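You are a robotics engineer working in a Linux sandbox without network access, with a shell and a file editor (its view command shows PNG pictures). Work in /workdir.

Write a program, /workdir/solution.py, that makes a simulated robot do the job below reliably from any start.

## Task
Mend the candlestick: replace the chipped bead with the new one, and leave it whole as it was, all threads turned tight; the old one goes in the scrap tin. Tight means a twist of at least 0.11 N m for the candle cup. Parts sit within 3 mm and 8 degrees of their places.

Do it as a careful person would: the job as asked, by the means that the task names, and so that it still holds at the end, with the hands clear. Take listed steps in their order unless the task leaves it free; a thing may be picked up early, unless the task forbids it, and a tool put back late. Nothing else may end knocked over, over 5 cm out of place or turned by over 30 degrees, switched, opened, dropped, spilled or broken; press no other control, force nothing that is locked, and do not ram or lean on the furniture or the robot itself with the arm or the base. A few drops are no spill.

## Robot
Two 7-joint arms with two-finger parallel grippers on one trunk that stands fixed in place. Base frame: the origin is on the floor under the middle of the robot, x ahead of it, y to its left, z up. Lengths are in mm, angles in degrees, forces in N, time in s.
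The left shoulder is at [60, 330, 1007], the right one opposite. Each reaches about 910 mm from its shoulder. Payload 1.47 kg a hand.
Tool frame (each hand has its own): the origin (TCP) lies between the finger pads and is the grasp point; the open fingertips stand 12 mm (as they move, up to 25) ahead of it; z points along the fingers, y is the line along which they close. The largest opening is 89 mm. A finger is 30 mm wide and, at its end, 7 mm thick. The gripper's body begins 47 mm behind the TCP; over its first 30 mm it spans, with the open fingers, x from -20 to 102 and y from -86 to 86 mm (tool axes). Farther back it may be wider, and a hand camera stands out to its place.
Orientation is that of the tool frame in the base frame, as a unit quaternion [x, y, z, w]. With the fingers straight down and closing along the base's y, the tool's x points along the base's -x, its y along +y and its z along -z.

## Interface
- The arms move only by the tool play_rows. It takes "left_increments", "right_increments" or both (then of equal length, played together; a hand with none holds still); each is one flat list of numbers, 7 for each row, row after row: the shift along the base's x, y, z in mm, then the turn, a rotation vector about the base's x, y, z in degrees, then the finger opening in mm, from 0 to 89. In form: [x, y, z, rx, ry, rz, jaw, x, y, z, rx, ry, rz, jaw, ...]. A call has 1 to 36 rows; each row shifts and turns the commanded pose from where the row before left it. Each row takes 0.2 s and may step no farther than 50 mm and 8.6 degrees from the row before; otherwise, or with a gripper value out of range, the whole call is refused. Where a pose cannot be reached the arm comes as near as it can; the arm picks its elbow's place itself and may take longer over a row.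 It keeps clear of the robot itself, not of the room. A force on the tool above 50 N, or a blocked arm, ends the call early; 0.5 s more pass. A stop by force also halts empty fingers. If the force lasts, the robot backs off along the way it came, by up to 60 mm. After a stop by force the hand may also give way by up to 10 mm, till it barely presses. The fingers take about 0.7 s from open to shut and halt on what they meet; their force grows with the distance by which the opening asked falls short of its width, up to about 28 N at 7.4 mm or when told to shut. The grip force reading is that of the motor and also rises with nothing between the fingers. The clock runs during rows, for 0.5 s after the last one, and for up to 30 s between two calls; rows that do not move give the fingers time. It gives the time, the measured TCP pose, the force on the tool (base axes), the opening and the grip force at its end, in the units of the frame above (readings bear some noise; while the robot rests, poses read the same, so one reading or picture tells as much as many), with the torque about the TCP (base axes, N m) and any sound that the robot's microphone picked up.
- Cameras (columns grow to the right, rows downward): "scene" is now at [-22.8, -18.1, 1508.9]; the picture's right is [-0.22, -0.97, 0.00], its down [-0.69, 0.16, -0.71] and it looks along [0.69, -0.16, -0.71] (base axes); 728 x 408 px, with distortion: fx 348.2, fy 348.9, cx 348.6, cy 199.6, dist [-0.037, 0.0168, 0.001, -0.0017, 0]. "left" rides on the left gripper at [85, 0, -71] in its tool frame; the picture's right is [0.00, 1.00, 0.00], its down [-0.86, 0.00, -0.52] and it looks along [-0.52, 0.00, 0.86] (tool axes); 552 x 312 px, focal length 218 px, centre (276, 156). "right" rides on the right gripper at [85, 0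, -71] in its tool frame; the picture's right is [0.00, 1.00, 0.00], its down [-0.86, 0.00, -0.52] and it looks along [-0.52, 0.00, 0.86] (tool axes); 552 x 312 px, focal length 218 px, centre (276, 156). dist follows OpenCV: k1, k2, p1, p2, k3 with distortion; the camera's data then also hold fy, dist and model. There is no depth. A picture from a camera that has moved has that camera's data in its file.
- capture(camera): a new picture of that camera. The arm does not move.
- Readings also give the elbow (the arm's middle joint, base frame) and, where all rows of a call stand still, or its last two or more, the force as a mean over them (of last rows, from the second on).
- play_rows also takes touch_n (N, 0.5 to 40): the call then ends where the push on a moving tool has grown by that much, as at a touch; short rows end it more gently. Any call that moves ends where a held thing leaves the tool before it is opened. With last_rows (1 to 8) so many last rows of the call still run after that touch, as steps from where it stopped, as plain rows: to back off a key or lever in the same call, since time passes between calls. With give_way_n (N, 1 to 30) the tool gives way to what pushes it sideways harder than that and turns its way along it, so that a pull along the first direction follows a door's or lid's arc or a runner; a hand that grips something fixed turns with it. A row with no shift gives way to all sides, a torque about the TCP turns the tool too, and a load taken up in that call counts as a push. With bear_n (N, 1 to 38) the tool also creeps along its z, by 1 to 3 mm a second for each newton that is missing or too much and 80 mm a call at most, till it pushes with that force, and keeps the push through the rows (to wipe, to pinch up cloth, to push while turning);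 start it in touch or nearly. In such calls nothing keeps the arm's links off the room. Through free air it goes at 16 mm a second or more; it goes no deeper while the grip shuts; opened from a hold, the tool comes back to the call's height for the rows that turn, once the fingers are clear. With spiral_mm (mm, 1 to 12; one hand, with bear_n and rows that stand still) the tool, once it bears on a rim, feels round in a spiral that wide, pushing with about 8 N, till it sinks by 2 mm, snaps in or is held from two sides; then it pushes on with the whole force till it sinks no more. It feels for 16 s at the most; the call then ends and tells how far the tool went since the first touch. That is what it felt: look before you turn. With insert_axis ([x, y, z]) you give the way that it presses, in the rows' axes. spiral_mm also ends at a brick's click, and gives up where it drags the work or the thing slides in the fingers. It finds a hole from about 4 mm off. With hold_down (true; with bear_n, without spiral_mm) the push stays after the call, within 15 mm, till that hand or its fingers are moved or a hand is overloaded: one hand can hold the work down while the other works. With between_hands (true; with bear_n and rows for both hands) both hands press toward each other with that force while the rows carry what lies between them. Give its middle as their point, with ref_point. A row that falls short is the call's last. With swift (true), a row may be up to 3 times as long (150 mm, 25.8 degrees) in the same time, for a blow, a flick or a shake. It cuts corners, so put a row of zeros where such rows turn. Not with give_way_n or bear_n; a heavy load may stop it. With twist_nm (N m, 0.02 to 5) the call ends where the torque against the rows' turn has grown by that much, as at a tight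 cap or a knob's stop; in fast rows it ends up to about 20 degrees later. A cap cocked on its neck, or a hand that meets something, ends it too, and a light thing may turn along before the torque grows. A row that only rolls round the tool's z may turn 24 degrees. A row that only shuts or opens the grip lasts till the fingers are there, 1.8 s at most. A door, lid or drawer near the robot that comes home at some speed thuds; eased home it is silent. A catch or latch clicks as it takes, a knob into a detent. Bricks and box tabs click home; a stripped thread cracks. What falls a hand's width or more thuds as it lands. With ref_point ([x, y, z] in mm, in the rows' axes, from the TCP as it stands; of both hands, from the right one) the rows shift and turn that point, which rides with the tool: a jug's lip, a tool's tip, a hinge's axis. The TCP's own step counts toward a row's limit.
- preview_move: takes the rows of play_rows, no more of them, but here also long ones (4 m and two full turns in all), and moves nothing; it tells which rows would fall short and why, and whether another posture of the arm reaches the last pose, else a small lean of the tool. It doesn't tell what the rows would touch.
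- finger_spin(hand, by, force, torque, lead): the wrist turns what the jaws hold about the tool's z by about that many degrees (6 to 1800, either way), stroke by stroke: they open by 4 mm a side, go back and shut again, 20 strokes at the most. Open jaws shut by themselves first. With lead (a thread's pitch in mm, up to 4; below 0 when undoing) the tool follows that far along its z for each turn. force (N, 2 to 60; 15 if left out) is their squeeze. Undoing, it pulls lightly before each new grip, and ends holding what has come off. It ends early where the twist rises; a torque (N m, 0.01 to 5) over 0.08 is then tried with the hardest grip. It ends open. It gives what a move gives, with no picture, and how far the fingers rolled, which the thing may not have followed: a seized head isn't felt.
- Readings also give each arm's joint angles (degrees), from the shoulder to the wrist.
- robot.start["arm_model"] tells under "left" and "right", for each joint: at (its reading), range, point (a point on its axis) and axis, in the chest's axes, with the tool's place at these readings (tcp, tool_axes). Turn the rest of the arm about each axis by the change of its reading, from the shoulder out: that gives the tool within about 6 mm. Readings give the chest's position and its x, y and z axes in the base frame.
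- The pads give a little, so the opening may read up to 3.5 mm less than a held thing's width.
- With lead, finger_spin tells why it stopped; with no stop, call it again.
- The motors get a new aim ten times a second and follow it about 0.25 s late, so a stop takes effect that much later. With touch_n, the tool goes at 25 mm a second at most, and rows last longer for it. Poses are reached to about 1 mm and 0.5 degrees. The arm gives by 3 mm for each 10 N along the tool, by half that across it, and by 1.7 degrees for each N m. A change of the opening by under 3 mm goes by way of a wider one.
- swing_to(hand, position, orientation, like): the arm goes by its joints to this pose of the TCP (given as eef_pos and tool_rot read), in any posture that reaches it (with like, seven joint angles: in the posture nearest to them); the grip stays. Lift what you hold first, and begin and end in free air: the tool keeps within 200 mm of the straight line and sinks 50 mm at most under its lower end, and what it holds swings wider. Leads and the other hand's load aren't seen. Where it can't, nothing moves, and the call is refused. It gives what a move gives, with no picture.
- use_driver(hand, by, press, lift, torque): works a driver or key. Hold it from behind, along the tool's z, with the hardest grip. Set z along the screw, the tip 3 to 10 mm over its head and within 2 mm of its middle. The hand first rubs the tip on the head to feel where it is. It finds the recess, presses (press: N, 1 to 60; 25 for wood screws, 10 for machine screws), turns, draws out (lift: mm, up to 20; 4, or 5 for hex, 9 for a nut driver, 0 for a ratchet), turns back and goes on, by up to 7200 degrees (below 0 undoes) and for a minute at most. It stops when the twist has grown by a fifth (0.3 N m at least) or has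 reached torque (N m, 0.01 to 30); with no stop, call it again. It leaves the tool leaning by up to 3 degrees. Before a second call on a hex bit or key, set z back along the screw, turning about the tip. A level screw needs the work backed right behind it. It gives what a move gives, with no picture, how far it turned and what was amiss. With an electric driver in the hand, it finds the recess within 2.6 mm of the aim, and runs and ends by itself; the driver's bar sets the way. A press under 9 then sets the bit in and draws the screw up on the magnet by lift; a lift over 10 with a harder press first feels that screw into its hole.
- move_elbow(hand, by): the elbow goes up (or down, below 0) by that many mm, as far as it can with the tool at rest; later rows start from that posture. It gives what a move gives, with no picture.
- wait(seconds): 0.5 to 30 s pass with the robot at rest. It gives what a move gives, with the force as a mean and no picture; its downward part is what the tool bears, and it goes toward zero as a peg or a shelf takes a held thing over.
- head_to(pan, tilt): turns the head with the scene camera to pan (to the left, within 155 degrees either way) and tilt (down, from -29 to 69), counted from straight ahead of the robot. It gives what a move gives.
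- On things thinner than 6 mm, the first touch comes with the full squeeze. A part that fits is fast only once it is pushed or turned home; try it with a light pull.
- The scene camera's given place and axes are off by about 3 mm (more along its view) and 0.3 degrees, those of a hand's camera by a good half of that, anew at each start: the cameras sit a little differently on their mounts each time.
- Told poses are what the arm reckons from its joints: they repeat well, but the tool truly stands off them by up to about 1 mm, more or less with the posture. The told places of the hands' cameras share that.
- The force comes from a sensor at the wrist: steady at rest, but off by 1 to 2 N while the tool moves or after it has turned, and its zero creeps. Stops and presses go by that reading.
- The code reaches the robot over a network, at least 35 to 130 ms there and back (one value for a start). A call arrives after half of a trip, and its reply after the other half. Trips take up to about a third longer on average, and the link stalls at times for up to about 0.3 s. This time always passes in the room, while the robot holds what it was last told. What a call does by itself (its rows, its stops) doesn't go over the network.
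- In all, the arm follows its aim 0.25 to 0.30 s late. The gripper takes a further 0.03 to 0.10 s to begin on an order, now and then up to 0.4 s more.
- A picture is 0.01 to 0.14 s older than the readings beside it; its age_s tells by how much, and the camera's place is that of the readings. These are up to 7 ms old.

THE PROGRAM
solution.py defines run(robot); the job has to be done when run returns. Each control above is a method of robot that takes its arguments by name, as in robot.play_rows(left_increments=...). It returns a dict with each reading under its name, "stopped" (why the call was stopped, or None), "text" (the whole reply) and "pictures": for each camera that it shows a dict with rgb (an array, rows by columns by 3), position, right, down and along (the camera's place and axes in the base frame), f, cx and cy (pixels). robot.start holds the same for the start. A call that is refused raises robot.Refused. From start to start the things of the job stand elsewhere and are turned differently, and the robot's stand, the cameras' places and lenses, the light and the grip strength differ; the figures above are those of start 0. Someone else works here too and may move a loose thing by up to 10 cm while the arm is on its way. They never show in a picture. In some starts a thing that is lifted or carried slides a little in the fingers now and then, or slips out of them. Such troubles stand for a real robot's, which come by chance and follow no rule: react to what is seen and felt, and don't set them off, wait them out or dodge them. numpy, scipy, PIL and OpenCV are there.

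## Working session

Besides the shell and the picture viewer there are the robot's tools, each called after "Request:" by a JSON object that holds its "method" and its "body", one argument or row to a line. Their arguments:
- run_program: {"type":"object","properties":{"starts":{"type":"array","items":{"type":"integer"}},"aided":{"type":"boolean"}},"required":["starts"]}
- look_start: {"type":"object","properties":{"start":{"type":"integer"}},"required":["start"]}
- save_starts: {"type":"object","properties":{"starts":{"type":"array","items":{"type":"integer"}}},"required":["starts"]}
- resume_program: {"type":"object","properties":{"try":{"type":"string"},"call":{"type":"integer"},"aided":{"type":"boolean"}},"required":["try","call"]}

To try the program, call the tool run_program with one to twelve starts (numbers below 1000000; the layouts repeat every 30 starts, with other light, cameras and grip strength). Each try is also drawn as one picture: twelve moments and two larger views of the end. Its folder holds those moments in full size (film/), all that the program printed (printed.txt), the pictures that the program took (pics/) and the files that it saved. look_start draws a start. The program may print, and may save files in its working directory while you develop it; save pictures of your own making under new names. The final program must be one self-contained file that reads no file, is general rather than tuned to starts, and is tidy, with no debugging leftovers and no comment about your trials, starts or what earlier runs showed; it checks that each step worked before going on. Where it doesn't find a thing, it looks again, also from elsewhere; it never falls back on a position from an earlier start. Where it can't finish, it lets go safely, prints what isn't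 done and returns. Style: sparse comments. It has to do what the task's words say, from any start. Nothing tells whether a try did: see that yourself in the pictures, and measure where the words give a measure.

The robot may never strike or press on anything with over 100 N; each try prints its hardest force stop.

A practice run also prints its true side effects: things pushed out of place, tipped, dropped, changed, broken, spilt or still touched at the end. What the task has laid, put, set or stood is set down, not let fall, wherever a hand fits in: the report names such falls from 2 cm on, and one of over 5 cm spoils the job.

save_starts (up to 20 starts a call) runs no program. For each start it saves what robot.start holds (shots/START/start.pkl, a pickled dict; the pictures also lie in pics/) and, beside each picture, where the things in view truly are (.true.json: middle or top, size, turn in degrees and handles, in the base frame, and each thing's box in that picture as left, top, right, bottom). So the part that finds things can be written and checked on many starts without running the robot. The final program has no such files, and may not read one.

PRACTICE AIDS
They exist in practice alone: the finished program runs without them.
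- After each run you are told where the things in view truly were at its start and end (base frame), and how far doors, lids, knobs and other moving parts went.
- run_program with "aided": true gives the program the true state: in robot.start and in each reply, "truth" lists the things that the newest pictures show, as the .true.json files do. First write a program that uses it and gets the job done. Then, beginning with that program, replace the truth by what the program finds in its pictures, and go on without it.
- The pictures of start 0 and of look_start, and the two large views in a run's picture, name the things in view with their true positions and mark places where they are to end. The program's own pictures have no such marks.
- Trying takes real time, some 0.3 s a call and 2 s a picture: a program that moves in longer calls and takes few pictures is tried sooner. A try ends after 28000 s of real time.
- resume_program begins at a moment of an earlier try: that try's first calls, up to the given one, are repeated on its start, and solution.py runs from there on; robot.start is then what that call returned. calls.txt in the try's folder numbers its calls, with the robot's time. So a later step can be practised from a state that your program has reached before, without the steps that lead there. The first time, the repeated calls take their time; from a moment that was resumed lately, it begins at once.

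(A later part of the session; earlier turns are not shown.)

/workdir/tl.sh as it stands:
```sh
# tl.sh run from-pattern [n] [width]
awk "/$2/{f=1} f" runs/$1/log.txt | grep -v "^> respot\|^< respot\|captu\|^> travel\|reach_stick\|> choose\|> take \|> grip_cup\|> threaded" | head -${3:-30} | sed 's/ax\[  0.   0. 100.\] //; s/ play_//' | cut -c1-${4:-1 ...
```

```bash
cd /workdir && cat src/10_view.py src/20_find.py src/25_bench.py
```

```text
class View:
    """One picture with its camera model, colour maps and the pixels that the robot hides."""

    HUES = {"teal": (180, 22, 0.22), "blue": (228, 20, 0.3), "red": (356, 14, 0.4), "brass": (45, 15, 0.3)}

    def __init__(self, picture, bodies=(), mount=np.zeros(6)):
        self.told = np.array(picture["position"], float), vec(picture["right"], picture["down"], picture["along"])
        self.remount(mount)
        self.focal = vec(picture["f"], picture.get("fy", picture["f"]))
        self.centre = vec(picture["cx"], picture["cy"])
        self.dist = np.array(picture.get("dist", np.zeros(5)), float)
        rgb = np.asarray(picture["rgb"], np.float32) / 255
        self.open = np.ones(rgb.shape[:2], np.float32)
        for body in bodies:
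            self.hide(body)
        self.rgb = self.balanced(rgb)
        smooth = cv2.GaussianBlur(self.rgb, (0, 0), 0.6)
        self.hue, self.sat, self.val = cv2.split(cv2.cvtColor(smooth, cv2.COLOR_RGB2HSV))
        self.maps = {}

    def remount(self, mount):
        """Shift (mm) and turn (degrees) the camera from its told place, along its own axes."""
        pos, axes = self.told
        self.mount = np.array(mount)
        self.pos = pos + mount[:3] @ axes
        self.axes = Rotation.from_rotvec(mount[3:], degrees=True).as_matrix().T @ axes

    def balanced(self, rgb):
        """Scale the channels so that the grey bench top reads (1, 1, 1)."""
        pixels = cv2.blur(rgb, (3, 3))[::4, ::4][self.open[::4, ::4] > 0]
        if len(pixels):
            top = pixels.max(1)
            pixels = pixels[(top - pixels.min(1) < 0.25 * top) & (top > 0.55 * np.percentile(top, 90))]
        return rgb / np.median(pixels, 0) if len(pixels) > 50 else rgb / np.float32(0.7)

    def project(self, points):
        q = (np.asarray(points, float) - self.pos) @ self.axes.T
        xy = q[..., :2] / np.maximum(q[..., 2:], 1.0)
        if self.dist.any():
            k1, k2, p1, p2, k3 = self.dist
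            x, y = xy[..., 0], xy[..., 1]
            r2 = np.minimum(x * x + y * y, 4)
            k = 1 + r2 * (k1 + r2 * (k2 + r2 * k3))
            xy = np.stack([x * k + 2 * p1 * x * y + p2 * (r2 + 2 * x * x),
                           y * k + 2 * p2 * x * y + p1 * (r2 + 2 * y * y)], -1)
        return np.clip(xy * self.focal + self.centre, -9000, 9000)

    def ray(self, pixel):
        guess = np.array(pixel, float)
        for _ in range(6):
            way = unit(np.append((guess - self.centre) / self.focal, 1) @ self.axes)
            guess += pixel - self.project(self.pos + 500 * way)
        return way

    def on_level(self, pixel, z):
        way = self.ray(pixel)
        return self.pos + way * (z - self.pos[2]) / min(way[2], -1e-3)

    def hull(self, points):
        return cv2.convexHull(self.project(points).astype(np.float32))[:, 0]

    def hide(self, points):
        ahead = points[(points - self.pos) @ self.axes[2] > 15]
        if len(ahead) > 2:
            cv2.fillConvexPoly(self.open, np.round(self.hull(ahead)).astype(np.int32), 0)

    def without(self, shape, pos, rot=np.eye(3)):
        """A copy in which a shape, with a small margin, counts as hidden."""
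        view = copy.copy(self)
        view.open = self.open.copy()
        for _, profile in shape:
            view.hide(pos + revolve([(r + 3, z + dz) for r, z in profile for dz in (-3, 3)], 24) @ rot.T)
        return view

    def colour(self, name):
        if name not in self.maps:
            hue, spread, sat = self.HUES[name]
            off = np.abs((self.hue - hue + 180) % 360 - 180)
            self.maps[name] = (ramp(off, spread + 5, spread - 5) * ramp(self.sat, sat - 0.1, sat + 0.1)
                               * ramp(self.sat * self.val, 0.04, 0.12))
        return self.maps[name]

    @staticmethod
    def sample(image, pixels):
        flat = np.asarray(pixels, np.float32)
        flat = flat.reshape(flat.shape[0] if flat.ndim > 2 else 1, -1, 2)
        values = cv2.remap(image, flat, None, cv2.INTER_LINEAR)
        return values.reshape(np.shape(pixels)[:-1] + image.shape[2:])


def axes_about(axis):
    x = unit(np.cross([0, 1, 0] if abs(axis[1]) < 0.9 else [1, 0, 0], axis))
    return np.column_stack([x, np.cross(axis, x), axis])


def revolve(profile, count=48):
    a = np.linspace(0, 2 * np.pi, count, endpoint=False)
    return np.vstack([np.column_stack([r * np.cos(a), r * np.sin(a), np.full(count, z)]) for r, z in profile])


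def outline(view, shape, pos, rot):
    """Points on the visible outline of a shape: its own coordinates, image normals and colours."""
    hulls = []
    for _, profile in shape:
        local = revolve(profile)
        pixels = view.project(pos + local @ rot.T).astype(np.float32)
        order = cv2.convexHull(pixels, returnPoints=False)[:, 0]
        order = np.append(order, order[0])
        hulls.append((local[order], pixels[order]))
    points, normals, colours = [], [], []
    for index, (local, pixels) in enumerate(hulls):
        steps = np.diff(pixels, axis=0)
        length = np.append(0, np.cumsum(np.linalg.norm(steps, axis=1)))
        if shape[index][0] is None or not 10 < length[-1] < 3000:
            continue
        others = [hull for i, (_, hull) in enumerate(hulls) if i != index]
        for s in np.arange(0.1, length[-1], max(2.0, length[-1] / 70)):
            i = np.searchsorted(length, s) - 1
            part = (s - length[i]) / (length[i + 1] - length[i])
            normal = unit([steps[i, 1], -steps[i, 0]])
            outside = tuple(float(v) for v in pixels[i] + part * steps[i] + 1.5 * normal)
            if all(cv2.pointPolygonTest(hull, outside, False) < 0 for hull in others):
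                points.append(local[i] + part * (local[i + 1] - local[i]))
                normals.append(normal)
                colours.append(shape[index][0])
    points, normals = np.reshape(points, (-1, 3)), np.reshape(normals, (-1, 2))
    if not colours:
        return points, normals, np.array(colours)
    seen = view.sample(view.open, view.project(pos + points @ rot.T) + normals) > 0.99
    return points[seen], normals[seen], np.array(colours)[seen]


def find_edges(view, pixels, normals, colours, reach):
    """Along each normal, the offset at which the part's colour ends, and whether there is one."""
    step, pad, bleed = 0.5, 5, 0.3
    offsets = np.arange(-reach - pad * step, reach + pad * step + 0.01, step)
    lines = pixels[:, None] + offsets[None, :, None] * normals[:, None]
    rgb = view.sample(view.rgb, lines)
    rgb = rgb - 0.6 * rgb.mean(-1, keepdims=True)
    own = np.zeros(lines.shape[:2])
    for name in set(colours):
        own[colours == name] = view.sample(view.colour(name), lines[colours == name])
    change = np.linalg.norm(np.roll(rgb, 1, 1) - np.roll(rgb, -1, 1), axis=-1)
    inside = np.maximum(np.roll(own, 2, 1), np.roll(own, pad, 1))
    score = change * np.maximum(inside - 0.8 * np.roll(own, -pad, 1), 0) * (1 - 0.4 * np.abs(offsets) / reach)
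    best = pad + score[:, pad:-pad].argmax(1)
    near = best[:, None] + np.arange(-2, 3)
    weight = np.take_along_axis(change, near, 1) ** 2 + 1e-9
    return (offsets[near] * weight).sum(1) / weight.sum(1) + bleed, score[np.arange(len(best)), best] > 0.03


class Fit:
    """Pose of a shape from its outline in one or more views.

    shift (mm) and tilt (degrees) tell how far it may stray along and about the frame's axes.
    With calibrate, the camera's seat on its mount is fitted too.
    """

    def __init__(self, views, shape, pos, axis=UP, shift=(20, 20, 0), tilt=(0, 0), frame=np.eye(3), reach=8,
                 calibrate=False):
        self.views, self.frame, self.calibrate = views, frame, calibrate
        self.start = np.array(pos, float), axes_about(axis)
        scale = np.concatenate([shift, tilt, calibrate * vec(1.5, 1.5, 1.5, 0.15, 0.15, 0.15)])
        free = np.flatnonzero(scale)
        x = np.zeros(len(scale))
        self.score = 0.0
        for span in (reach, reach, max(reach / 2, 2.5), 2.5, 2.5):
            pos, rot = self.pose(x)
            marks = [mark for mark in (self.mark(view, shape, pos, rot, span) for view in views) if mark]
            if not marks:
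                break
            found = np.concatenate([mark[4] for mark in marks])
            for _ in range(3):
                miss = self.misses(marks, x)
                slopes = np.column_stack([self.misses(marks, x + 0.01 * e) - miss for e in np.eye(len(x))[free]]) / 0.01
                weight = 0.5 * found / (1 + (miss / (0.3 * span)) ** 2)
                prior = 1 / scale[free] ** 2
                x[free] -= np.linalg.solve(slopes.T @ (slopes * weight[:, None]) + np.diag(prior),
                                           slopes.T @ (weight * miss) + prior * x[free])
            self.score = float(np.sum(found * ramp(np.abs(self.misses(marks, x)), 2.2, 0.8)) / max(len(found), 20))
        self.pos, rot = self.pose(x)
        self.axis = rot[:, 2]

    def pose(self, x):
        if self.calibrate:
            for view in self.views:
                view.remount(x[5:])
        tilt = Rotation.from_rotvec(self.frame[:, :2] @ x[3:5], degrees=True).as_matrix()
        return self.start[0] + self.frame @ x[:3], tilt @ self.start[1]

    @staticmethod
    def mark(view, shape, pos, rot, span):
        points, normals, colours = outline(view, shape, pos, rot)
        if not len(points):
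            return None
        pixels = view.project(pos + points @ rot.T)
        offsets, found = find_edges(view, pixels, normals, colours, span)
        return view, points, normals, pixels + offsets[:, None] * normals, found

    def misses(self, marks, x):
        pos, rot = self.pose(x)
        return np.concatenate([((view.project(pos + points @ rot.T) - edges) * normals).sum(1)
                               for view, points, normals, edges, _ in marks])


GRID_STEP = 2.5
GRID = np.stack(np.meshgrid(np.arange(300, 1050, GRID_STEP), np.arange(-550, 650, GRID_STEP), [TABLE],
                            indexing="ij"), -1)[:, :, 0]


def disc(radius):
    size = 2 * int(round(radius)) + 1
    return cv2.getStructuringElement(cv2.MORPH_ELLIPSE, (size, size))


def cell_of(points):
    cells = np.round((np.asarray(points)[..., :2] - GRID[0, 0, :2]) / GRID_STEP).astype(int)
    cells = np.clip(cells, 0, np.array(GRID.shape[:2]) - 1)
    return cells[..., 0], cells[..., 1]


def grid_distance(point):
    return np.hypot(GRID[..., 0] - point[0], GRID[..., 1] - point[1])


def grid_around(point, radius):
    (top, bottom), (left, right) = cell_of([point - radius, point + radius])
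    return GRID[top:bottom + 1, left:right + 1]


def best_cell(score, grid=GRID):
    cell = np.unravel_index(score.argmax(), score.shape)
    return grid[cell].copy(), float(score[cell])


def find_candlestick(views):
    """The place where a red bead stands over a blue bead over a brass foot."""
    total = 0.0
    for view in views:
        blue, red, brass = (cv2.GaussianBlur(view.sample(view.colour(name) * view.open, view.project(GRID + z * UP)),
                                             (0, 0), size / GRID_STEP)
                            for name, z, size in (("blue", 32, 12), ("red", 77, 12), ("brass", 8, 30)))
        total = total + np.sqrt(blue * red) * ramp(brass, 0.05, 0.25)
    place, score = best_cell(total)
    return place if score > 0.25 else None


def blobs(view, colour, z):
    """Patches of a colour as (place at height z, diameter in mm, share of plain surroundings)."""
    mask = cv2.morphologyEx((view.colour(colour) * view.open > 0.5).astype(np.uint8), cv2.MORPH_CLOSE, disc(1))
    for contour in cv2.findContours(mask, cv2.RETR_EXTERNAL, cv2.CHAIN_APPROX_NONE)[0]:
        moments = cv2.moments(cv2.convexHull(contour))
        if moments["m00"] < 12:
            continue
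        pixel = vec(moments["m10"], moments["m01"]) / moments["m00"]
        place = view.on_level(pixel, z)
        radius = np.sqrt(moments["m00"] / np.pi) + 0.5
        slant = view.ray(pixel) @ view.axes[2]
        ring = pixel + revolve([(1.6 * radius, 0), (2.0 * radius, 0)], 24)[:, :2]
        seen = view.sample(view.open, ring) > 0.5
        plain = seen & (view.sample(view.sat, ring) < 0.22) & (view.sample(view.val, ring) > 0.45)
        yield place, 2 * radius * norm(place - view.pos) * slant ** 1.5 / view.focal[0], plain.sum() / max(seen.sum(), 1)


def tin_kernels(yaw):
    """Filters that sum the edges along the long and the short sides of the tin's rim."""
    along, across = turn(UP, yaw)[:2, :2].T
    for way, normal, half, offset in ((along, across, 45, 44), (across, along, 35, 54)):
        kernels = []
        for sign in (1, -1):
            kernel = np.zeros((61, 61), np.uint8)
            ends = [30 + (sign * offset * normal + t * way)[::-1] / GRID_STEP for t in (-half, half)]
            cv2.line(kernel, *(tuple(int(v) for v in np.round(16 * e)) for e in ends), 255, 1, cv2.LINE_AA, 4)
            kernels.append(kernel.astype(np.float32) / float(kernel.sum()))
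        yield normal.tolist(), kernels


def find_tin(views, grid):
    """Place and yaw of the grey tin, from the four sides of its rim."""
    maps = []
    for view in views:
        pixels = view.project(grid + 27 * UP)
        seen = cv2.erode(view.sample(view.open, pixels), disc(2))
        grey = cv2.GaussianBlur(view.sample(view.val, pixels), (0, 0), 0.7)
        coloured = ramp(view.sample(view.sat * np.minimum(view.val, 0.6), pixels), 0.08, 0.14)
        usable = seen * (1 - cv2.dilate(coloured, disc(2)))
        slopes = np.gradient(grey) * usable
        dark = ramp(grey, 0.85, 0.65) * usable
        near, far = (cv2.boxFilter(dark, -1, (n, n), normalize=False) for n in (59, 75))
        alone = ramp((far - near) / (75 ** 2 - 59 ** 2), 0.45, 0.1)
        maps.append((slopes, alone * ramp(cv2.blur(coloured * seen, (41, 41)), 0.4, 0.1)))
    best = (None, 0.0, 0.0)
    for yaw in range(0, 180, 6):
        sides = []
        for (nx, ny), kernels in tin_kernels(yaw):
            edges = sum(weight * cv2.dilate(ramp(np.abs(dx * nx + dy * ny) - np.abs(dy * nx - dx * ny), 0.01, 0.05),
                                            disc(1)) for (dx, dy), weight in maps)
            sides += [cv2.filter2D(edges.astype(np.float32), -1, kernel) for kernel in kernels]
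        place, score = best_cell(np.prod(np.maximum(sides, 0), 0) ** 0.25, grid)
        if score > best[2]:
            best = (place, float(yaw), score)
    return best


def bare_bench(view):
    """Grid cells where this view shows nothing but the bench top."""
    pixels = view.project(GRID)
    rgb = cv2.GaussianBlur(view.sample(cv2.GaussianBlur(view.rgb, (0, 0), 0.8), pixels), (0, 0), 1.3)
    grey = np.maximum(rgb.mean(-1), 0.05)
    reach = np.linalg.norm(GRID[..., :2] - view.pos[:2], axis=-1) < 1.6 * (view.pos[2] - TABLE)
    plain = (reach & (view.sample(view.open, pixels) > 0.99) & (grey > 0.55)
             & (np.ptp(rgb, axis=-1) < 0.09 * grey) & (np.hypot(*np.gradient(grey)) < 0.016))
    if not plain.any():
        return plain.astype(np.uint8)
    warmth = cv2.GaussianBlur((rgb[..., :2].mean(-1) - rgb[..., 2]) / grey, (0, 0), 1)
    plain &= warmth < np.percentile(warmth[plain], 40) + 0.022
    plain = cv2.morphologyEx(cv2.medianBlur(plain.astype(np.uint8), 3), cv2.MORPH_OPEN, disc(4))
    _, labels, stats, _ = cv2.connectedComponentsWithStats(plain, connectivity=4)
    return plain * (stats[:, cv2.CC_STAT_AREA] * GRID_STEP ** 2 > 12000)[labels]


class Bench:
    """An upper bound on the height of what stands on the bench, lowered by each line of sight."""

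    TALLEST = 270

    def __init__(self):
        self.bound = np.full(GRID.shape[:2], self.TALLEST, np.float32)
        self.edge = 0.0

    def add(self, view):
        above = view.pos[2] - TABLE
        bare = bare_bench(view)
        row, column = (view.pos[:2] - GRID[0, 0, :2]) / GRID_STEP
        for z in np.arange(0, min(self.TALLEST, 0.8 * above), 10):
            k = 1 - z / above
            clear = cv2.warpAffine(bare, vec([k, 0, column * (1 - k)], [0, k, row * (1 - k)]), bare.shape[::-1],
                                   flags=cv2.INTER_NEAREST)
            self.bound[(clear > 0) & (self.bound > z)] = z

    def find_edge(self):
        rows = np.flatnonzero((self.bound == 0).sum(1) * GRID_STEP > 150)
        self.edge = float(GRID[rows[0] if len(rows) else 0, 0, 0]) + 20

    def heights(self):
        return np.where(GRID[..., 0] < self.edge, 0, self.bound).astype(np.float32)
```

Request:
{"method": "run_program", "body": {
  "starts": [7,10,6,22],
  "aided": true
}}

```text
start 7: the program ran to its end; ended at 271 s after 159 calls; force stops 0; side effects: stick dish is still touched; picture: runs/015_start7/film.png
truly, at the start (base frame, mm): candlestick foot middle [543.0, 32.0, 839.0], turned -70.0 degrees; large blue bead middle [543.0, 32.0, 801.0], turned -70.0 degrees; large yellow bead middle [543.0, 32.0, 823.0], turned -70.0 degrees; large red bead middle [543.0, 32.0, 843.0], turned -70.0 degrees; large yellow bead middle [543.0, 32.0, 863.0], turned -70.0 degrees; new bead middle [536.0, 162.0, 775.0], turned -104.0 degrees; brass drip dish middle [543.0, 32.0, 907.0], turned -70.0 degrees; candle cup middle [543.0, 32.0, 929.0], turned -70.0 degrees; chipped bead middle [543.0, 32.0, 885.0], turned -70.0 degrees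; stick scrap top [520.0, -124.0, 764.0], turned -69.0 degrees; scrap tin middle [520.0, -124.0, 774.0], turned -69.0 degrees; spare bead tray middle [473.0, 274.0, 766.0], turned -71.0 degrees
truly, at the end (base frame, mm): candlestick foot middle [542.0, 31.0, 839.0], turned -69.0 degrees; large blue bead middle [542.0, 31.0, 801.0], turned -69.0 degrees; large yellow bead middle [542.0, 31.0, 823.0], turned -69.0 degrees; large red bead middle [542.0, 31.0, 843.0], turned -69.0 degrees; large yellow bead middle [542.0, 31.0, 863.0], turned -69.0 degrees; new bead middle [542.0, 31.0, 885.0], turned -91.0 degrees; brass drip dish middle [651.0, -52.0, 806.0], turned -73.0 degrees; candle cup middle [650.0, -50.0, 779.0], turned 21.0 degrees; chipped bead middle [519.0, -127.0, 779.0], turned -87.0 degrees; stick scrap top [519.0, -124.0, 764.0], turned -69.0 degrees; polished cabochon stone middle [675.0, -170.0, 765.0], turned -90.0 degrees; scrap tin middle [519.0, -124.0, 774.0], turned -69.0 degrees; polished cabochon stone middle [700.0, -210.0, 765.0], turned -90.0 degrees; round medallion blank middle [670.0, -255.0, 762.0], turned -90.0 degrees; green and gold bead strand middle [853.0, 53.0, 764.0]; round medallion blank middle [715.0, -290.0, 762.0], turned -90.0 degrees
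truly, parts that move: tape measure rewind button slides from 0 (shut) to 1 (open) mm: -0 at the start, -0 to -0 on the way, -0 at the end; packing drawer slides from 0 (shut) to 320 (open) mm: 0 at the start, 0 to 0 on the way, 0 at the end
Setback: something is in the way at the candle cup
Setback: something is in the way at the candle cup
Setback: something is in the way at the candle cup
Setback: something is in the way at the candle cup
Setback: something is in the way at the candle cup
Not done

start 10: the program ran to its end; ended at 368 s after 195 calls; force stops 0; side effects: none; picture: runs/015_start10/film.png
truly, at the start (base frame, mm): candlestick foot middle [634.0, 90.0, 839.0], turned -39.0 degrees; large blue bead middle [634.0, 90.0, 801.0], turned -39.0 degrees; large yellow bead middle [634.0, 90.0, 823.0], turned -39.0 degrees; large red bead middle [634.0, 90.0, 843.0], turned -39.0 degrees; large yellow bead middle [634.0, 90.0, 863.0], turned -39.0 degrees; new bead middle [633.0, 211.0, 781.0], turned 62.0 degrees; brass drip dish middle [634.0, 90.0, 907.0], turned -39.0 degrees; candle cup middle [634.0, 90.0, 929.0], turned -39.0 degrees; chipped bead middle [634.0, 90.0, 885.0], turned -39.0 degrees; stick scrap top [620.0, -89.0, 764.0], turned -101.0 degrees; scrap tin middle [620.0, -89.0, 774.0], turned -101.0 degrees; spare bead tray middle [648.0, 242.0, 766.0], turned -99.0 degrees
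truly, at the end (base frame, mm): candlestick foot middle [634.0, 90.0, 839.0], turned -38.0 degrees; large blue bead middle [634.0, 90.0, 801.0], turned -38.0 degrees; large yellow bead middle [634.0, 90.0, 823.0], turned -38.0 degrees; large red bead middle [634.0, 90.0, 843.0], turned -38.0 degrees; large yellow bead middle [634.0, 90.0, 863.0], turned -38.0 degrees; new bead middle [633.0, 90.0, 885.0], turned -50.0 degrees; brass drip dish middle [740.0, 137.0, 805.0], turned 0.0 degrees; candle cup middle [739.0, 136.0, 779.0], turned 90.0 degrees; chipped bead middle [625.0, -85.0, 779.0], turned -57.0 degrees; stick scrap top [620.0, -89.0, 764.0], turned -101.0 degrees; small flowered vase middle [849.0, 303.0, 789.0], turned -150.0 degrees; spare bead tray middle [648.0, 242.0, 766.0], turned -99.0 degrees; tape measure rewind button middle [902.0, 334.0, 802.0], slid to -0.0 (shut 0.0, open 1.0); glue tube cap middle [828.0, 341.0, 770.0], turned -49.0 degrees; fabric covered tape measure middle [902.0, 334.0, 790.0], turned -150.0 degrees; round wooden tray middle [884.0, 331.0, 766.0], turned -150.0 degrees
truly, parts that move: tape measure rewind button slides from 0 (shut) to 1 (open) mm: -0 at the start, -0 to -0 on the way, -0 at the end; tool drawer slides from 0 (shut) to 320 (open) mm: 0 at the start, 0 to 0 on the way, 0 at the end; round nose pliers handle turns from 0 (shut) to 13 (open) degrees: -0 at the start, -0 to -0 on the way, -0 at the end
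Setback: the candle cup is not where it was
Setback: the candle cup is not in sight
Setback: the left hand did not get to its aim
Setback: the left hand did not get to its aim
Setback: the left hand did not get to its aim
Not done

start 6: the program ran to its end; ended at 307 s after 174 calls; force stops 0; side effects: stick dish is still touched; picture: runs/015_start6/film.png
truly, at the start (base frame, mm): candlestick foot middle [672.0, 150.0, 839.0], turned -107.0 degrees; large blue bead middle [672.0, 150.0, 801.0], turned -107.0 degrees; large yellow bead middle [672.0, 150.0, 823.0], turned -107.0 degrees; large red bead middle [672.0, 150.0, 843.0], turned -107.0 degrees; large yellow bead middle [672.0, 150.0, 863.0], turned -107.0 degrees; new bead middle [841.0, 67.0, 775.0], turned -120.0 degrees; brass drip dish middle [672.0, 150.0, 907.0], turned -107.0 degrees; candle cup middle [672.0, 150.0, 929.0], turned -107.0 degrees; chipped bead middle [672.0, 150.0, 885.0], turned -107.0 degrees; stick scrap top [681.0, -75.0, 764.0], turned -122.0 degrees; scrap tin middle [681.0, -75.0, 774.0], turned -122.0 degrees; spare bead tray middle [684.0, 313.0, 766.0], turned -84.0 degrees
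truly, at the end (base frame, mm): candlestick foot middle [672.0, 150.0, 839.0], turned -107.0 degrees; large blue bead middle [672.0, 150.0, 801.0], turned -107.0 degrees; large yellow bead middle [672.0, 150.0, 823.0], turned -107.0 degrees; large red bead middle [672.0, 150.0, 843.0], turned -107.0 degrees; large yellow bead middle [672.0, 150.0, 863.0], turned -107.0 degrees; new bead middle [672.0, 151.0, 885.0], turned -122.0 degrees; brass drip dish middle [701.0, 37.0, 806.0], turned -165.0 degrees; candle cup middle [701.0, 37.0, 779.0], turned -85.0 degrees; chipped bead middle [690.0, -78.0, 779.0], turned -121.0 degrees; stick scrap top [681.0, -75.0, 764.0], turned -122.0 degrees; scrap tin middle [681.0, -75.0, 774.0], turned -122.0 degrees; polished cabochon stone middle [875.0, -120.0, 765.0], turned -90.0 degrees; spare bead tray middle [684.0, 313.0, 766.0], turned -84.0 degrees; polished cabochon stone middle [900.0, -160.0, 765.0], turned -90.0 degrees; round medallion blank middle [870.0, -205.0, 762.0], turned -90.0 degrees; round medallion blank middle [915.0, -240.0, 762.0], turned -90.0 degrees
truly, parts that move: tape measure rewind button slides from 0 (shut) to 1 (open) mm: -0 at the start, -0 to -0 on the way, -0 at the end; packing drawer slides from 0 (shut) to 320 (open) mm: 0 at the start, 0 to 0 on the way, 0 at the end
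Setback: the drip dish slipped out of the fingers
Setback: something is in the way at the candle cup
Setback: something is in the way at the candle cup
Setback: something is in the way at the candle cup
Setback: something is in the way at the candle cup
Not done

start 22: the program ran to its end; ended at 299 s after 177 calls; force stops 0; side effects: stick dish is still touched; picture: runs/015_start22/film.png
truly, at the start (base frame, mm): candlestick foot middle [544.0, -47.0, 839.0], turned -83.0 degrees; large blue bead middle [544.0, -47.0, 801.0], turned -83.0 degrees; large yellow bead middle [544.0, -47.0, 823.0], turned -83.0 degrees; large red bead middle [544.0, -47.0, 843.0], turned -83.0 degrees; large yellow bead middle [544.0, -47.0, 863.0], turned -83.0 degrees; new bead middle [641.0, 77.0, 775.0], turned 157.0 degrees; brass drip dish middle [544.0, -47.0, 907.0], turned -83.0 degrees; candle cup middle [544.0, -47.0, 929.0], turned -83.0 degrees; chipped bead middle [544.0, -47.0, 885.0], turned -83.0 degrees; stick scrap top [539.0, -230.0, 764.0], turned -101.0 degrees; scrap tin middle [539.0, -230.0, 774.0], turned -101.0 degrees; spare bead tray middle [529.0, 197.0, 766.0], turned -93.0 degrees
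truly, at the end (base frame, mm): candlestick foot middle [544.0, -47.0, 839.0], turned -82.0 degrees; large blue bead middle [544.0, -47.0, 801.0], turned -82.0 degrees; large yellow bead middle [544.0, -47.0, 823.0], turned -82.0 degrees; large red bead middle [544.0, -47.0, 843.0], turned -82.0 degrees; large yellow bead middle [544.0, -47.0, 863.0], turned -82.0 degrees; new bead middle [543.0, -47.0, 885.0], turned 124.0 degrees; brass drip dish middle [663.0, -111.0, 806.0], turned -52.0 degrees; candle cup middle [664.0, -112.0, 779.0], turned -3.0 degrees; chipped bead middle [539.0, -232.0, 779.0], turned -94.0 degrees; stick scrap top [540.0, -230.0, 764.0], turned -101.0 degrees; scrap tin middle [540.0, -230.0, 774.0], turned -101.0 degrees; polished cabochon stone middle [725.0, -270.0, 765.0], turned -90.0 degrees; polished cabochon stone middle [750.0, -310.0, 765.0], turned -90.0 degrees; green and gold bead strand middle [903.0, -47.0, 764.0]; round medallion blank middle [720.0, -355.0, 762.0], turned -90.0 degrees; white and gold bead strand middle [903.0, -190.0, 765.0]
truly, parts that move: tape measure rewind button slides from 0 (shut) to 1 (open) mm: -0 at the start, -0 to -0 on the way, -0 at the end
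Setback: the new bead slipped out of the fingers
Setback: something is in the way at the candle cup
Setback: something is in the way at the candle cup
Setback: something is in the way at the candle cup
Setback: something is in the way at the candle cup
Not done
```

```bash
cd /workdir && grep "^[<>]" runs/015_start7/log.txt | grep -v "travel\|respot\|grip_cup\|threaded\|reach_stick" | cut -c1-150 | head -70
```

```text
> empty_hands
> survey
> find_stick []
< find_stick view cpu 1.2
> find_tin [view view view view] [537.5  32.5 760. ] 450
< find_tin True cpu 3.8
> measure
> circle_stick
< circle_stick [view view view] cpu 0.4
> sightings new bead [view view view view view]
< sightings [[536.3 161.3 775. ] [1025.1  182.   775. ] [769.6 348.8 775. ]] cpu 0.1
> take_off
> unscrew
> surround candle cup -150
> lift_off
> park left
> choose_spot left candle cup -0.23 left 0
< choose_spot [0.54 Pose([650.1 -50.  795. ] 330 -0)] cpu 0.5
> set_down left Pose([650.1 -50.  795. ] 330 -0) 760.00 22
> take_off
> choose_spot left drip dish 0 left 0
< choose_spot [0.65 Pose([650.  112.5 783.5] 345 0)] cpu 0.3
> surround drip dish 0 0
> lift_off
> park left
> choose_spot left drip dish -0.24 left 24
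< choose_spot [1.39 Pose([675.   50.  783.5] 315 -0)] cpu 0.5
> set_down left Pose([675.   50.  783.5] 315 -0) 760.00 22
> take_off
> surround chipped bead 0 0
> lift_off
> scrap
> find_tin [view] [ 520. -125.  760.] 130
< find_tin True cpu 1.0
> set_down left Pose([ 519.7 -124.7  790.7] 309 0) 764.00 38
> find_tin [view] [ 520. -125.  760.] 130
< find_tin True cpu 1.0
> sightings chipped bead [view]
< sightings [[ 519.  -127.8  775. ] [749.5 353.  775. ]] cpu 0.0
> take new bead
> pick new bead
> choose_grasp new bead
< choose_grasp [left Pose([536.3 161.3 787. ] 315 0)] cpu 0.1
> close_in left new bead Pose([536.3 161.3 787. ] 315 0)
< close_in True cpu 0.7
< pick left cpu 0.8
< take True cpu 0.8
> slip_on new bead
> find_rod new bead -0.01
> take drip dish
> pick drip dish
> choose_grasp drip dish
< choose_grasp [left Pose([675.4  50.1 783.5] 315 0)] cpu 0.1
> close_in left drip dish Pose([675.4  50.1 783.5] 315 0)
< close_in True cpu 0.6
< pick left cpu 0.7
< take True cpu 0.7
> slip_on drip dish
> find_rod drip dish -0.01
> take candle cup
> pick candle cup
> choose_grasp candle cup
< choose_grasp [left Pose([650.  -49.3 795. ] 330 0)] cpu 0.1
> close_in left candle cup Pose([650.  -49.3 795. ] 330 0)
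< close_in RAISED Trouble('something is in the way at the candle cup')
< pick RAISED Trouble('something is in the way at the candle cup')
< take RAISED Trouble('something is in the way at the candle cup')
> empty_hands
> take candle cup
> pick candle cup
```

```bash
cd /workdir && sh tl.sh 015_start7 "> slip_on new" 70 200
```

```text
> slip_on new bead
> find_rod new bead -0.01
101 191.7 l n10 d[ 6.2 -132. 187.8 13.1] j0 -> [541.0 28.8 974.0] [-31.9 0. 0.1] F[-0.3 0.1 -0.5] T0.01 w39.7 <new 542 29 962 -91 1>
   fit 1 Fit([541.4  30.5 760. ] ax[  0.2  -0.1 100. ] s0.99) 
103 193.6 l n5 d[-0.3 1.2 -25.3 0. ] j0 -> [540.7 30.1 949.3] [-31.9 0. 0.1] F[0.1 0.1 -0.4] T0.0 w39.7 <new 541 30 937 -91 1>
104 196.0 l n9 d[ 0. 0. -10. 0.] j0 touch=4 -> [540.9 30.2 944.1] [-32. 0.4 -0.2] F[0.0 0.5 0.3] T0.01 w39.7 !TOUCH 9 <new 542 30 932 -91 0>
105 198.8 l n11 d[ 0. 0. -43.9 0. ] j0 touch=8 give_=1 -> [541.5 31.0 900.0] [-32. 0.2 -0.1] F[0.4 0.2 -0.8] T0.0 w39.7 <new 542 31 888 -91 0>
106 200.8 l n6 d[0. 0. -8.8 0. ] j0 touch=6 -> [541.6 30.6 897.3] [-32. 0.2 -0.1] F[-0.4 0.3 0.1] T-0.01 w39.7 !TOUCH 6 <new 542 30 885 -91 0>
107 202.3 l n5 d[0. 0. -6.1 0. ] j0 touch=6 -> [541.7 30.6 897.3] [-32. 0.2 -0.1] F[-0.3 0.2 0.6] T0.01 w39.7 !TOUCH 5
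108 203.4 l n1 d[0. 0. 0. 0.] j54 -> [541.7 30.6 897.2] [-32. 0.3 -0.1] F[-0.1 -0.1 0.0] T0.01 w53.7 <new 542 31 885 -91 0>
> pick drip dish
< choose_grasp [left Pose([675.4  50.1 783.5] 315 0)] cpu 0.1
> close_in left drip dish Pose([675.4  50.1 783.5] 315 0)
109 205.7 l n7 d[133.1 18.9 77.8 -13. ] j71 -> [674.7 49.9 974.6] [-44.7 0.1 -0. ] F[0.0 0.4 -0.4] T0.0 w70.7
   fit 1 Fit([673.5  49.4 767.9] s1.00) 
   fit 1 Fit([673.4  49.4 767.5] s1.00) 
   fit 1 Fit([673.4  49.5 767.5] s1.00) 
111 207.6 l n5 d[ -1.9 -1. -146.1 -0.3] j71 -> [673.3 49.5 829.0] [-45. -0.1 0. ] F[0.0 0.1 0.3] T0.01 w70.7
   fit 1 Fit([674.   48.9 767.9] s1.00) 
   fit 2 Fit([673.7  49.2 767.5] s1.00) 
   fit 2 Fit([673.7  49.2 767.5] s1.00) 
113 210.5 l n10 d[-0.2 -0.9 -45.5 0. ] j71 touch=4 -> [673.2 47.6 782.1] [-45.2 -0.1 0. ] F[-0.1 0.0 0.4] T0.0 w70.7
   fit 1 Fit([674.3  48.9 768.2] s1.00) 
   fit 3 Fit([674.   49.1 767.9] s1.00) 
   fit 3 Fit([673.8  49.3 767.5] s1.00) 
115 211.7 l n1 d[-0. 1.1 0. 0. ] j71 -> [672.9 48.7 783.0] [-45.2 -0.1 0. ] F[0.0 0.0 0.2] T0.0 w70.7
< close_in True cpu 0.6
116 213.2 l n1 d[0. 0. 0. 0.] j0 -> [672.4 48.9 783.1] [-45. -0.1 0. ] F[0.5 -0.1 0.1] T0.0 w54.8 <dish 673 49 768 -84 0>
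< pick left cpu 0.7
< take True cpu 0.7
> slip_on drip dish
> find_rod drip dish -0.01
117 215.9 l n10 d[-131.4 -19.1 191.9 13.1] j0 -> [541.0 29.8 974.7] [-32.3 -0.1 -0.1] F[0.4 -0.2 -0.8] T-0.01 w54.8 <dish 541 30 960 -72 0>
   fit 1 Fit([541.4  30.6 760. ] ax[  0.2  -0.1 100. ] s1.00) 
119 217.8 l n5 d[-0.3 0.4 -30.1 -0. ] j0 -> [540.7 30.1 944.8] [-32.4 -0.1 -0.2] F[0.0 0.0 -0.7] T-0.01 w54.8 <dish 541 30 930 -72 0>
120 220.1 l n9 d[ 0. 0. -10. 0.] j0 touch=4 -> [541.3 30.4 940.0] [-32.3 -0.3 -0.2] F[0.5 0.2 0.2] T0.0 w54.8 !TOUCH 8 <dish 542 30 925 -72 0>
121 221.5 l n4 d[ 0. 0. -13.9 0. ] j0 touch=8 give_=1 -> [541.2 30.6 925.8] [-32.3 -0.2 0.1] F[1.3 0.9 -0.2] T0.0 w54.8 <dish 542 31 911 -72 0>
122 223.5 l n6 d[0. 0. -8.7 0. ] j0 touch=6 -> [541.7 30.6 922.5] [-32.4 -0.3 -0.2] F[0.4 1.0 0.6] T0.01 w54.8 !TOUCH 6 <dish 542 30 907 -72 0>
123 225.2 l n4 d[0. 0. -5.4 0. ] j0 touch=6 -> [541.6 30.7 922.5] [-32.4 -0.3 -0.2] F[0.5 0.8 0.7] T0.0 w54.8 !TOUCH 4 <dish 542 31 907 -72 0>
124 226.2 l n1 d[0. 0. 0. 0.] j69 -> [540.6 30.5 922.5] [-32.4 -0.3 -0.2] F[0.3 0.0 0.0] T-0.02 w68.9
> pick candle cup
< choose_grasp [left Pose([650.  -49.3 795. ] 330 0)] cpu 0.1
> close_in left candle cup Pose([650.  -49.3 795. ] 330 0)
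125 228.2 l n6 d[92.2 -69.7 52.5 2.4] j42 -> [632.7 -39.1 974.9] [-29.9 0.1 0.1] F[0.0 -0.4 -0.3] T-0.01 w54.8 <dish 635 -40 957 -70 1>
   fit 1 Fit([648.9 -51.  779.3] s0.96) 
   fit 1 Fit([648.8 -51.  779. ] s0.95) 
   fit 1 Fit([648.8 -51.  779. ] s0.95) 
127 230.1 l n4 d[ 15.7 -12.6 -134.9 -0.1] j42 -> [648.8 -52.0 840.2] [-29.9 0.1 0.1] F[-0.2 0.1 -1.4] T0.0 w54.8 <dish 650 -53 822 -70 1>
   fit 1 Fit([649.  -50.9 779.2] s0.44) 
   fit 2 Fit([649.  -50.9 779.2] s0.65) 
   fit 2 Fit([648.9 -50.9 779. ] s0.64) 
129 232.3 l n10 d[-0.3 0.4 -45.2 0. ] j42 touch=4 -> [649.3 -52.5 824.4] [-29.9 0.1 -0. ] F[0.1 -0.4 0.3] T0.0 w54.3 !TOUCH 6 <dish 651 -53 806 -70 2> <cup 650 -50 779 22 0>
130 233.7 l n20 d[ 0. 0. -29.4 0. ] j42 touch=3.0 -> [649.4 -52.5 824.2] [-29.9 -0.2 0.1] F[-0.3 -0.2 1.1] T-0.01 w54.3 !TOUCH 4
131 235.1 l n20 d[ 0. 0. -29.2 0. ] j42 touch=3.0 -> [649.1 -53.0 824.1] [-29.9 -0.2 0.1] F[0.3 -0.1 0.7] T0.01 w54.3 !TOUCH 4 <dish 650 -53 806 -70 2> <cup 650 -50 779 22 1>
< close_in RAISED Trouble('something is in the way at the candle cup')
< pick RAISED Trouble('something is in the way at the candle cup')
< take RAISED Trouble('something is in the way at the candle cup')
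> empty_hands
> pick candle cup
< choose_grasp [left Pose([648.9 -50.9 795. ] 330 0)] cpu 0.1
> close_in left candle cup Pose([648.9 -50.9 795. ] 330 0)
132 237.2 l n6 d[-17.4 12.3 150.9 -0.1] j42 -> [631.2 -39.3 975.4] [-29.9 0.2 -0.1] F[0.5 -0.1 -1.1] T-0.01 w54.3 <dish 633 -40 957 -70 2> <cup 650 -50 779 22 0>
   fit 1 Fit([649.5 -50.6 779.7] s0.97) 
   fit 1 Fit([649.3 -50.5 779. ] s0.96) 
   fit 1 Fit([649.3 -50.5 779. ] s0.96) 
134 239.1 l n4 d[ 17.6 -11.9 -135.4 -0.1] j42 -> [648.6 -51.4 839.6] [-29.9 0.3 0.1] F[0.2 0.2 -1.2] T0.0 w54.3 <dish 650 -52 821 -70 2>
   fit 1 Fit([648.9 -50.5 778.8] s0.44) 
   fit 2 Fit([649.3 -50.7 779.6] s0.63) 
   fit 2 Fit([649.1 -50.6 779. ] s0.64) 
136 241.1 l n9 d[ 0.1 0.1 -44.6 0. ] j42 touch=4 -> [648.9 -52.3 824.4] [-29.9 0.1 0.1] F[0.1 -0.3 0.5] T0.01 w54.3 !TOUCH 5 <dish 650 -53 806 -71 2> <cup 650 -50 779 22 1>
```

```bash
cd /workdir && for r in 6 22; do echo == $r; grep -n -B7 -A22 -m1 "slipped out" runs/015_start$r/log.txt | grep -v "captu\|> travel\|reach_stick" | sed 's/ax\[  0.   0. 100.\] //; s/ play_//' | cut -c1-210; done
```

```text
== 6
257-< pick left cpu 0.8
258-< take True cpu 0.8
259-> slip_on drip dish
260-> find_rod drip dish 0.04
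263-118 223.3 l n9 d[-91.7 -49.9 192.4 -16.1] j0 -> [739.5 207.2 942.9] [-0.1 -0.3 -0.1] F[-0.7 0.5 -0.8] T0.0 w0.0 !stopped in row 7 (left hand): the held thing left the tool; the commanded pose is now the mea
264:< travel RAISED Trouble('the drip dish slipped out of the fingers')
266-< find_rod RAISED Trouble('the drip dish slipped out of the fingers')
267-< slip_on RAISED Trouble('the drip dish slipped out of the fingers')
268-> empty_hands
269-119 224.4 l n1 d[0. 0. 0. 0.] j14 -> [739.2 206.4 943.6] [-0.1 -0.2 -0.2] F[0.0 -0.1 0.1] T0.0 w14.0
270-> seek drip dish
271-> circle_stick
274-120 228.1 l n15 d[-68.8 -54.4 31.4 103.9] j55 -> [670.4 152.5 975.0] [104.1 -0.2 -0. ] F[-0.3 0.0 0.3] T0.01 w54.3
276-   fit 1 Fit([671. 152. 760.] ax[  0.2  -0.3 100. ] s0.83) 
278-122 230.2 l n6 d[ 1.1 -0.9 -0. -120.3] j55 -> [671.8 152.3 974.7] [-16.9 -0.2 0.3] F[-0.2 0.0 0.0] T0.0 w54.3
280-124 232.4 l n6 d[ -0.1 -1.3 0.3 -119.3] j55 -> [671.3 150.8 975.1] [-135.8 -0.1 0.2] F[-0.8 0.5 0.8] T0.01 w54.3
282-< circle_stick [view view view] cpu 0.7
283-   fit 3 Fit([671.5 151.9 898.9] ax[ -0.9   0.8 100. ] s0.10) 
285-> sightings drip dish [view view view view]
286-< sightings [[762.5 204.7 767.5] [660.6 293.1 767.5] [639.  619.3 767.5] [1034.4  -12.   767.5] [701.3 335.5 767.5]] cpu 0.2
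== 22
210-< pick right cpu 1.0
211-< take True cpu 1.0
212-> slip_on new bead
213-> find_rod new bead -0.01
216-101 191.7 r n10 d[-98.1 -122.8 187.8 15.3] j0 -> [602.8 31.0 978.6] [18.9 -0.4 0.1] F[1.2 -2.2 1.0] T0.0 w0.0 !stopped in row 9 (right hand): the held thing left the tool; the commanded pose is now the meas
217:< travel RAISED Trouble('the new bead slipped out of the fingers')
219-< find_rod RAISED Trouble('the new bead slipped out of the fingers')
220-< slip_on RAISED Trouble('the new bead slipped out of the fingers')
221-> empty_hands
222-102 192.7 r n1 d[0. 0. 0. 0.] j14 -> [601.2 33.5 976.3] [19.1 -0.2 0.1] F[0.0 0.1 -0.4] T0.0 w13.9
223-> seek new bead
224-> circle_stick
227-103 197.0 r n18 d[-58.5 -80.6 -1.3 131.3] j55 -> [542.2 -47.4 974.2] [150.2 0.2 -0.3] F[0.1 -0.9 -0.2] T0.0 w55.1
229-   fit 1 Fit([543.1 -47.3 760. ] ax[  0.    0.1 100. ] s0.87) 
231-105 199.1 r n6 d[ 0.7 0.5 0.8 -119.8] j55 -> [542.8 -46.5 974.6] [29.8 0. 0. ] F[-0.1 0.3 -0.4] T0.01 w55.1
233-107 201.2 r n6 d[ 0.5 -0.6 0.4 -119.4] j55 -> [543.3 -47.3 975.9] [-89.2 0.2 0. ] F[0.0 -0.9 0.1] T-0.01 w55.1
235-< circle_stick [view view view] cpu 0.3
236-   fit 3 Fit([543.1 -47.2 885. ] s0.00) 
238-> sightings new bead [view view view view]
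239-< sightings [[635.   62.6 775. ] [828.1 240.  775. ] [629.9 628.6 775. ]] cpu 0.0
```

```bash
cd /workdir && sh tl.sh 015_start10 "is not where it was" 200 200 | grep -v "^   fit" | head -50
```

```text
< close_in RAISED Trouble('the candle cup is not where it was')
< pick RAISED Trouble('the candle cup is not where it was')
< take RAISED Trouble('the candle cup is not where it was')
> empty_hands
> seek candle cup
> circle_stick
129 245.7 l n15 d[-106.1 -46.7 133.4 82.2] j55 -> [632.4 90.5 973.9] [97.3 0.3 0. ] F[0.4 -0.3 -0.2] T-0.01 w54.7 <dish 740 137 805 0 0>
131 247.9 l n6 d[ 2.2 -0.8 1.1 -120. ] j55 -> [634.9 88.9 974.4] [-23.1 0. 0.2] F[0.4 -0.2 -0.4] T0.0 w54.7
133 250.0 l n6 d[ -0.3 1. 0.6 -119.7] j55 -> [634.5 90.7 975.0] [-142.8 0.1 0.3] F[-0.2 -0.2 0.0] T-0.02 w54.7
< circle_stick [view view view] cpu 0.4
> sightings candle cup [view view view view]
< sightings [[765.6 149.5 779. ] [614.2 197.7 779. ] [971.9 -56.6 779. ] [625.6 273.8 779. ] [595.  504.5 779. ]] cpu 0.2
> examine candle cup [765.6 149.5 779. ]
< choose_grasp [left Pose([762.4 150.3 854.7] 345 12)] cpu 0.1
136 256.2 l n22 d[127.9 59.6 -120.3 127.8] j70 -> [763.0 149.8 855.2] [-14.8 -12. -0.1] F[0.4 0.0 -0.1] T0.0 w69.6
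< choose_grasp [left Pose([763.3 147.1 854.7] 45 12)] cpu 0.1
138 260.4 l n16 d[0.3 -2.7 -0.5 59.8] j70 -> [763.0 146.9 855.3] [45.2 -12. -0.1] F[0.2 0.0 0.8] T0.01 w69.6
< examine False cpu 1.5
140 267.4 l n25 d[-273.1 183. 281.6 -135.2] j70 -> [489.4 330.9 1136.4] [-90.2 0.3 0.2] F[0.2 0.0 0.3] T0.0 w69.6
141 268.2 r n1 d[0. -0. 0. -0.2] j89 -> [489.8 -330.1 1136.9] [90.2 -0.1 0.1] F[-0.5 0.3 1.0] T-0.01 w88.8
> sightings candle cup [view view view view view]
< sightings [[775.6 152.6 779. ] [614.2 197.7 779. ] [971.9 -56.6 779. ] [625.6 273.8 779. ] [595.  504.5 779. ]] cpu 0.3
> examine candle cup [614.2 197.7 779. ]
< choose_grasp [left Pose([614.2 197.7 855. ] 75 0)] cpu 0.1
145 276.0 l n29 d[124.5 -133. -280.9 165.2] j70 -> [613.3 197.7 854.3] [75. -0.2 0. ] F[0.4 0.1 -0.2] T0.0 w69.6
< choose_grasp [left Pose([614.2 197.7 855. ] 135 0)] cpu 0.1
147 280.1 l n16 d[0.9 0. 0.7 60. ] j70 -> [614.8 197.8 855.5] [134.9 0. -0.3] F[0.2 -0.6 0.2] T-0.01 w69.6
< examine False cpu 1.4
149 282.5 head_
> sightings candle cup [view view view view view]
< sightings [[775.6 152.6 779. ] [971.9 -56.6 779. ] [614.2 197.7 779. ] [625.6 273.8 779. ] [595.  504.5 779. ]] cpu 0.2
> examine candle cup [971.9 -56.6 779. ]
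< choose_grasp [left None] cpu 0.1
< examine False cpu 0.1
151 284.4 head_
> sightings candle cup [view view view view view]
< sightings [[775.6 152.6 779. ] [971.9 -56.6 779. ] [614.2 197.7 779. ] [625.6 273.8 779. ] [595.  504.5 779. ]] cpu 0.3
> examine candle cup [625.6 273.8 779. ]
< choose_grasp [left Pose([625.6 273.8 855. ] 285 0)] cpu 0.1
153 292.8 l n36 d[ 11.1 76.1 61.6 -209.9] j70 -> [626.3 272.9 917.4] [-75. -0. 0.3] F[0.5 -0.2 0.6] T0.0 w69.6
154 293.8 l n2 d[-0. 0. -62. -0.] j70 -> [625.9 272.5 855.1] [-75. -0. 0.3] F[0.7 0.1 0.5] T0.0 w69.6
< choose_grasp [left Pose([623.3 271.5 854.7] 225 -12)] cpu 0.1
156 298.1 l n17 d[-2.7 -1. -0.4 -60. ] j70 -> [623.1 271.5 854.6] [-135. 12. -0.4] F[0.4 -0.8 0.2] T0.01 w69.6
< examine False cpu 2.0
158 301.7 head_
> sightings candle cup [view view view view view]
< sightings [[767.  152.9 779. ] [971.9 -56.6 779. ] [614.2 197.7 779. ] [953.8  30.8 779. ] [625.6 273.8 779. ]] cpu 0.3
> examine candle cup [953.8  30.8 779. ]
< choose_grasp [left None] cpu 0.1
< examine False cpu 0.1
```

```bash
cd /workdir && grep -n -B4 -A3 -m1 "did not get to" runs/015_start10/log.txt | cut -c1-420; for r in 6 22; do echo == $r; sh tl.sh 015_start$r "> examine" 60 230 | grep -v "^   fit" | head -16; done
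```

```text
475-> choose_grasp candle cup [45 60 75 90 105] 60
476-< choose_grasp [left Pose([773.8 154.8 854.7] 120 -12)] cpu 0.1
477-> travel left Pose([773.8 154.8 854.7] 120 -12)
478-175 335.0 play_ l n27 d[ 0.3 1.8 -0.4 134.8] j70 -> [771.3 153.7 973.3] [-0.5 -9.6 0. ] F[0.5 0.1 -0.4] T0.0 w69.6 !left hand out of reach approached as far as the arm can: row 7 (row 7: the arm is stretched; short by 1.0 mm and 7.0 degrees)
479:< travel RAISED Trouble('the left hand did not get to its aim')
480-< examine RAISED Trouble('the left hand did not get to its aim')
481-< seek RAISED Trouble('the left hand did not get to its aim')
482-> empty_hands
== 6
> examine drip dish [762.5 204.7 767.5]
< choose_grasp [left Pose([759.3 203.8 845.6] 15 12)] cpu 0.1
127 240.4 l n25 d[ 87.9 53.4 -129.5 150.8] j70 -> [760.3 203.8 847.1] [15.1 -12. -0.3] F[-0.1 0.2 -0.1] T-0.01 w70.5
< choose_grasp [left Pose([762.5 208.  845.6] 270 12)] cpu 0.1
129 245.9 l n22 d[ 2.6 4.2 -1.5 -105. ] j70 -> [762.5 207.2 845.5] [-90.2 -12.1 -0.1] F[-0.1 0.5 -0.3] T0.01 w70.5
< examine True cpu 0.7
> pick drip dish
< choose_grasp [left Pose([761.4 203.3 783.8] 0 0)] cpu 0.1
> close_in left drip dish Pose([761.4 203.3 783.8] 0 0)
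131 250.5 l n17 d[-30.6 1.8 129.5 90.2] j71 -> [732.3 209.1 975.6] [0. 0.2 0.2] F[-0.1 0.3 0.1] T0.0 w70.5
133 252.7 l n5 d[ 29.2 -5.2 -147.1 0. ] j71 -> [760.5 204.2 828.0] [-0.1 0. 0.2] F[-0.4 0.5 -0.3] T0.0 w70.5
135 255.6 l n9 d[ 1.1 -0.7 -44.5 0. ] j71 touch=4 -> [762.3 203.9 784.9] [-0.1 -0.1 0.2] F[-0.1 0.0 0.3] T0.01 w70.5
137 257.7 l n1 d[-0.8 -0.7 0. 0. ] j71 -> [761.4 202.7 783.5] [-0.1 -0.1 0.2] F[0.0 -0.1 0.1] T0.0 w70.5
< close_in True cpu 1.0
138 259.3 l n1 d[0. 0. 0. 0.] j0 -> [761.3 203.1 783.5] [-0.1 -0.1 0.2] F[-0.2 0.3 -0.1] T0.0 w55.6 <dish 762 203 768 -91 0>
< pick left cpu 1.0
== 22
> examine new bead [635.   62.6 775. ]
< choose_grasp [right Pose([635.   62.6 847. ] 30 0)] cpu 0.1
110 206.7 r n20 d[ 91.6 110.1 -128.9 119.2] j70 -> [635.1 62.6 844.7] [30. 0. 0.] F[0.0 0.1 -0.7] T0.0 w69.9
< choose_grasp [right Pose([635.   62.6 847. ] 90 0)] cpu 0.1
112 211.7 r n16 d[-0.3 -0. 2.3 60. ] j70 -> [635.6 62.3 849.1] [90. -0.2 0. ] F[0.0 -0.6 -0.2] T-0.01 w69.9
< examine True cpu 0.8
> pick new bead
< choose_grasp [right Pose([635.2  66.4 787.5] 75 0)] cpu 0.1
> close_in right new bead Pose([635.2  66.4 787.5] 75 0)
114 215.2 r n7 d[-13. -4.4 125.9 -15. ] j55 -> [621.2 58.2 973.8] [75. 0. 0.2] F[0.1 -0.4 0.1] T0.0 w55.1
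116 217.0 r n4 d[ 13.8 8.3 -141.8 -0. ] j55 -> [635.3 67.0 831.9] [75.2 0.1 -0.2] F[0.3 -0.1 0.1] T0.0 w55.1
118 219.7 r n9 d[-0.1 -0.7 -44.9 0. ] j55 touch=4 -> [635.8 66.0 787.8] [75.2 0.1 -0.2] F[-0.3 0.5 -0.2] T0.0 w55.1
< close_in True cpu 0.6
120 221.7 r n1 d[0. 0. 0. 0.] j0 -> [635.5 66.1 787.6] [75.2 0.1 -0.2] F[-0.1 0.0 -0.2] T0.0 w40.0 <new 636 67 775 169 1>
< pick right cpu 0.7
< take True cpu 0.7
```

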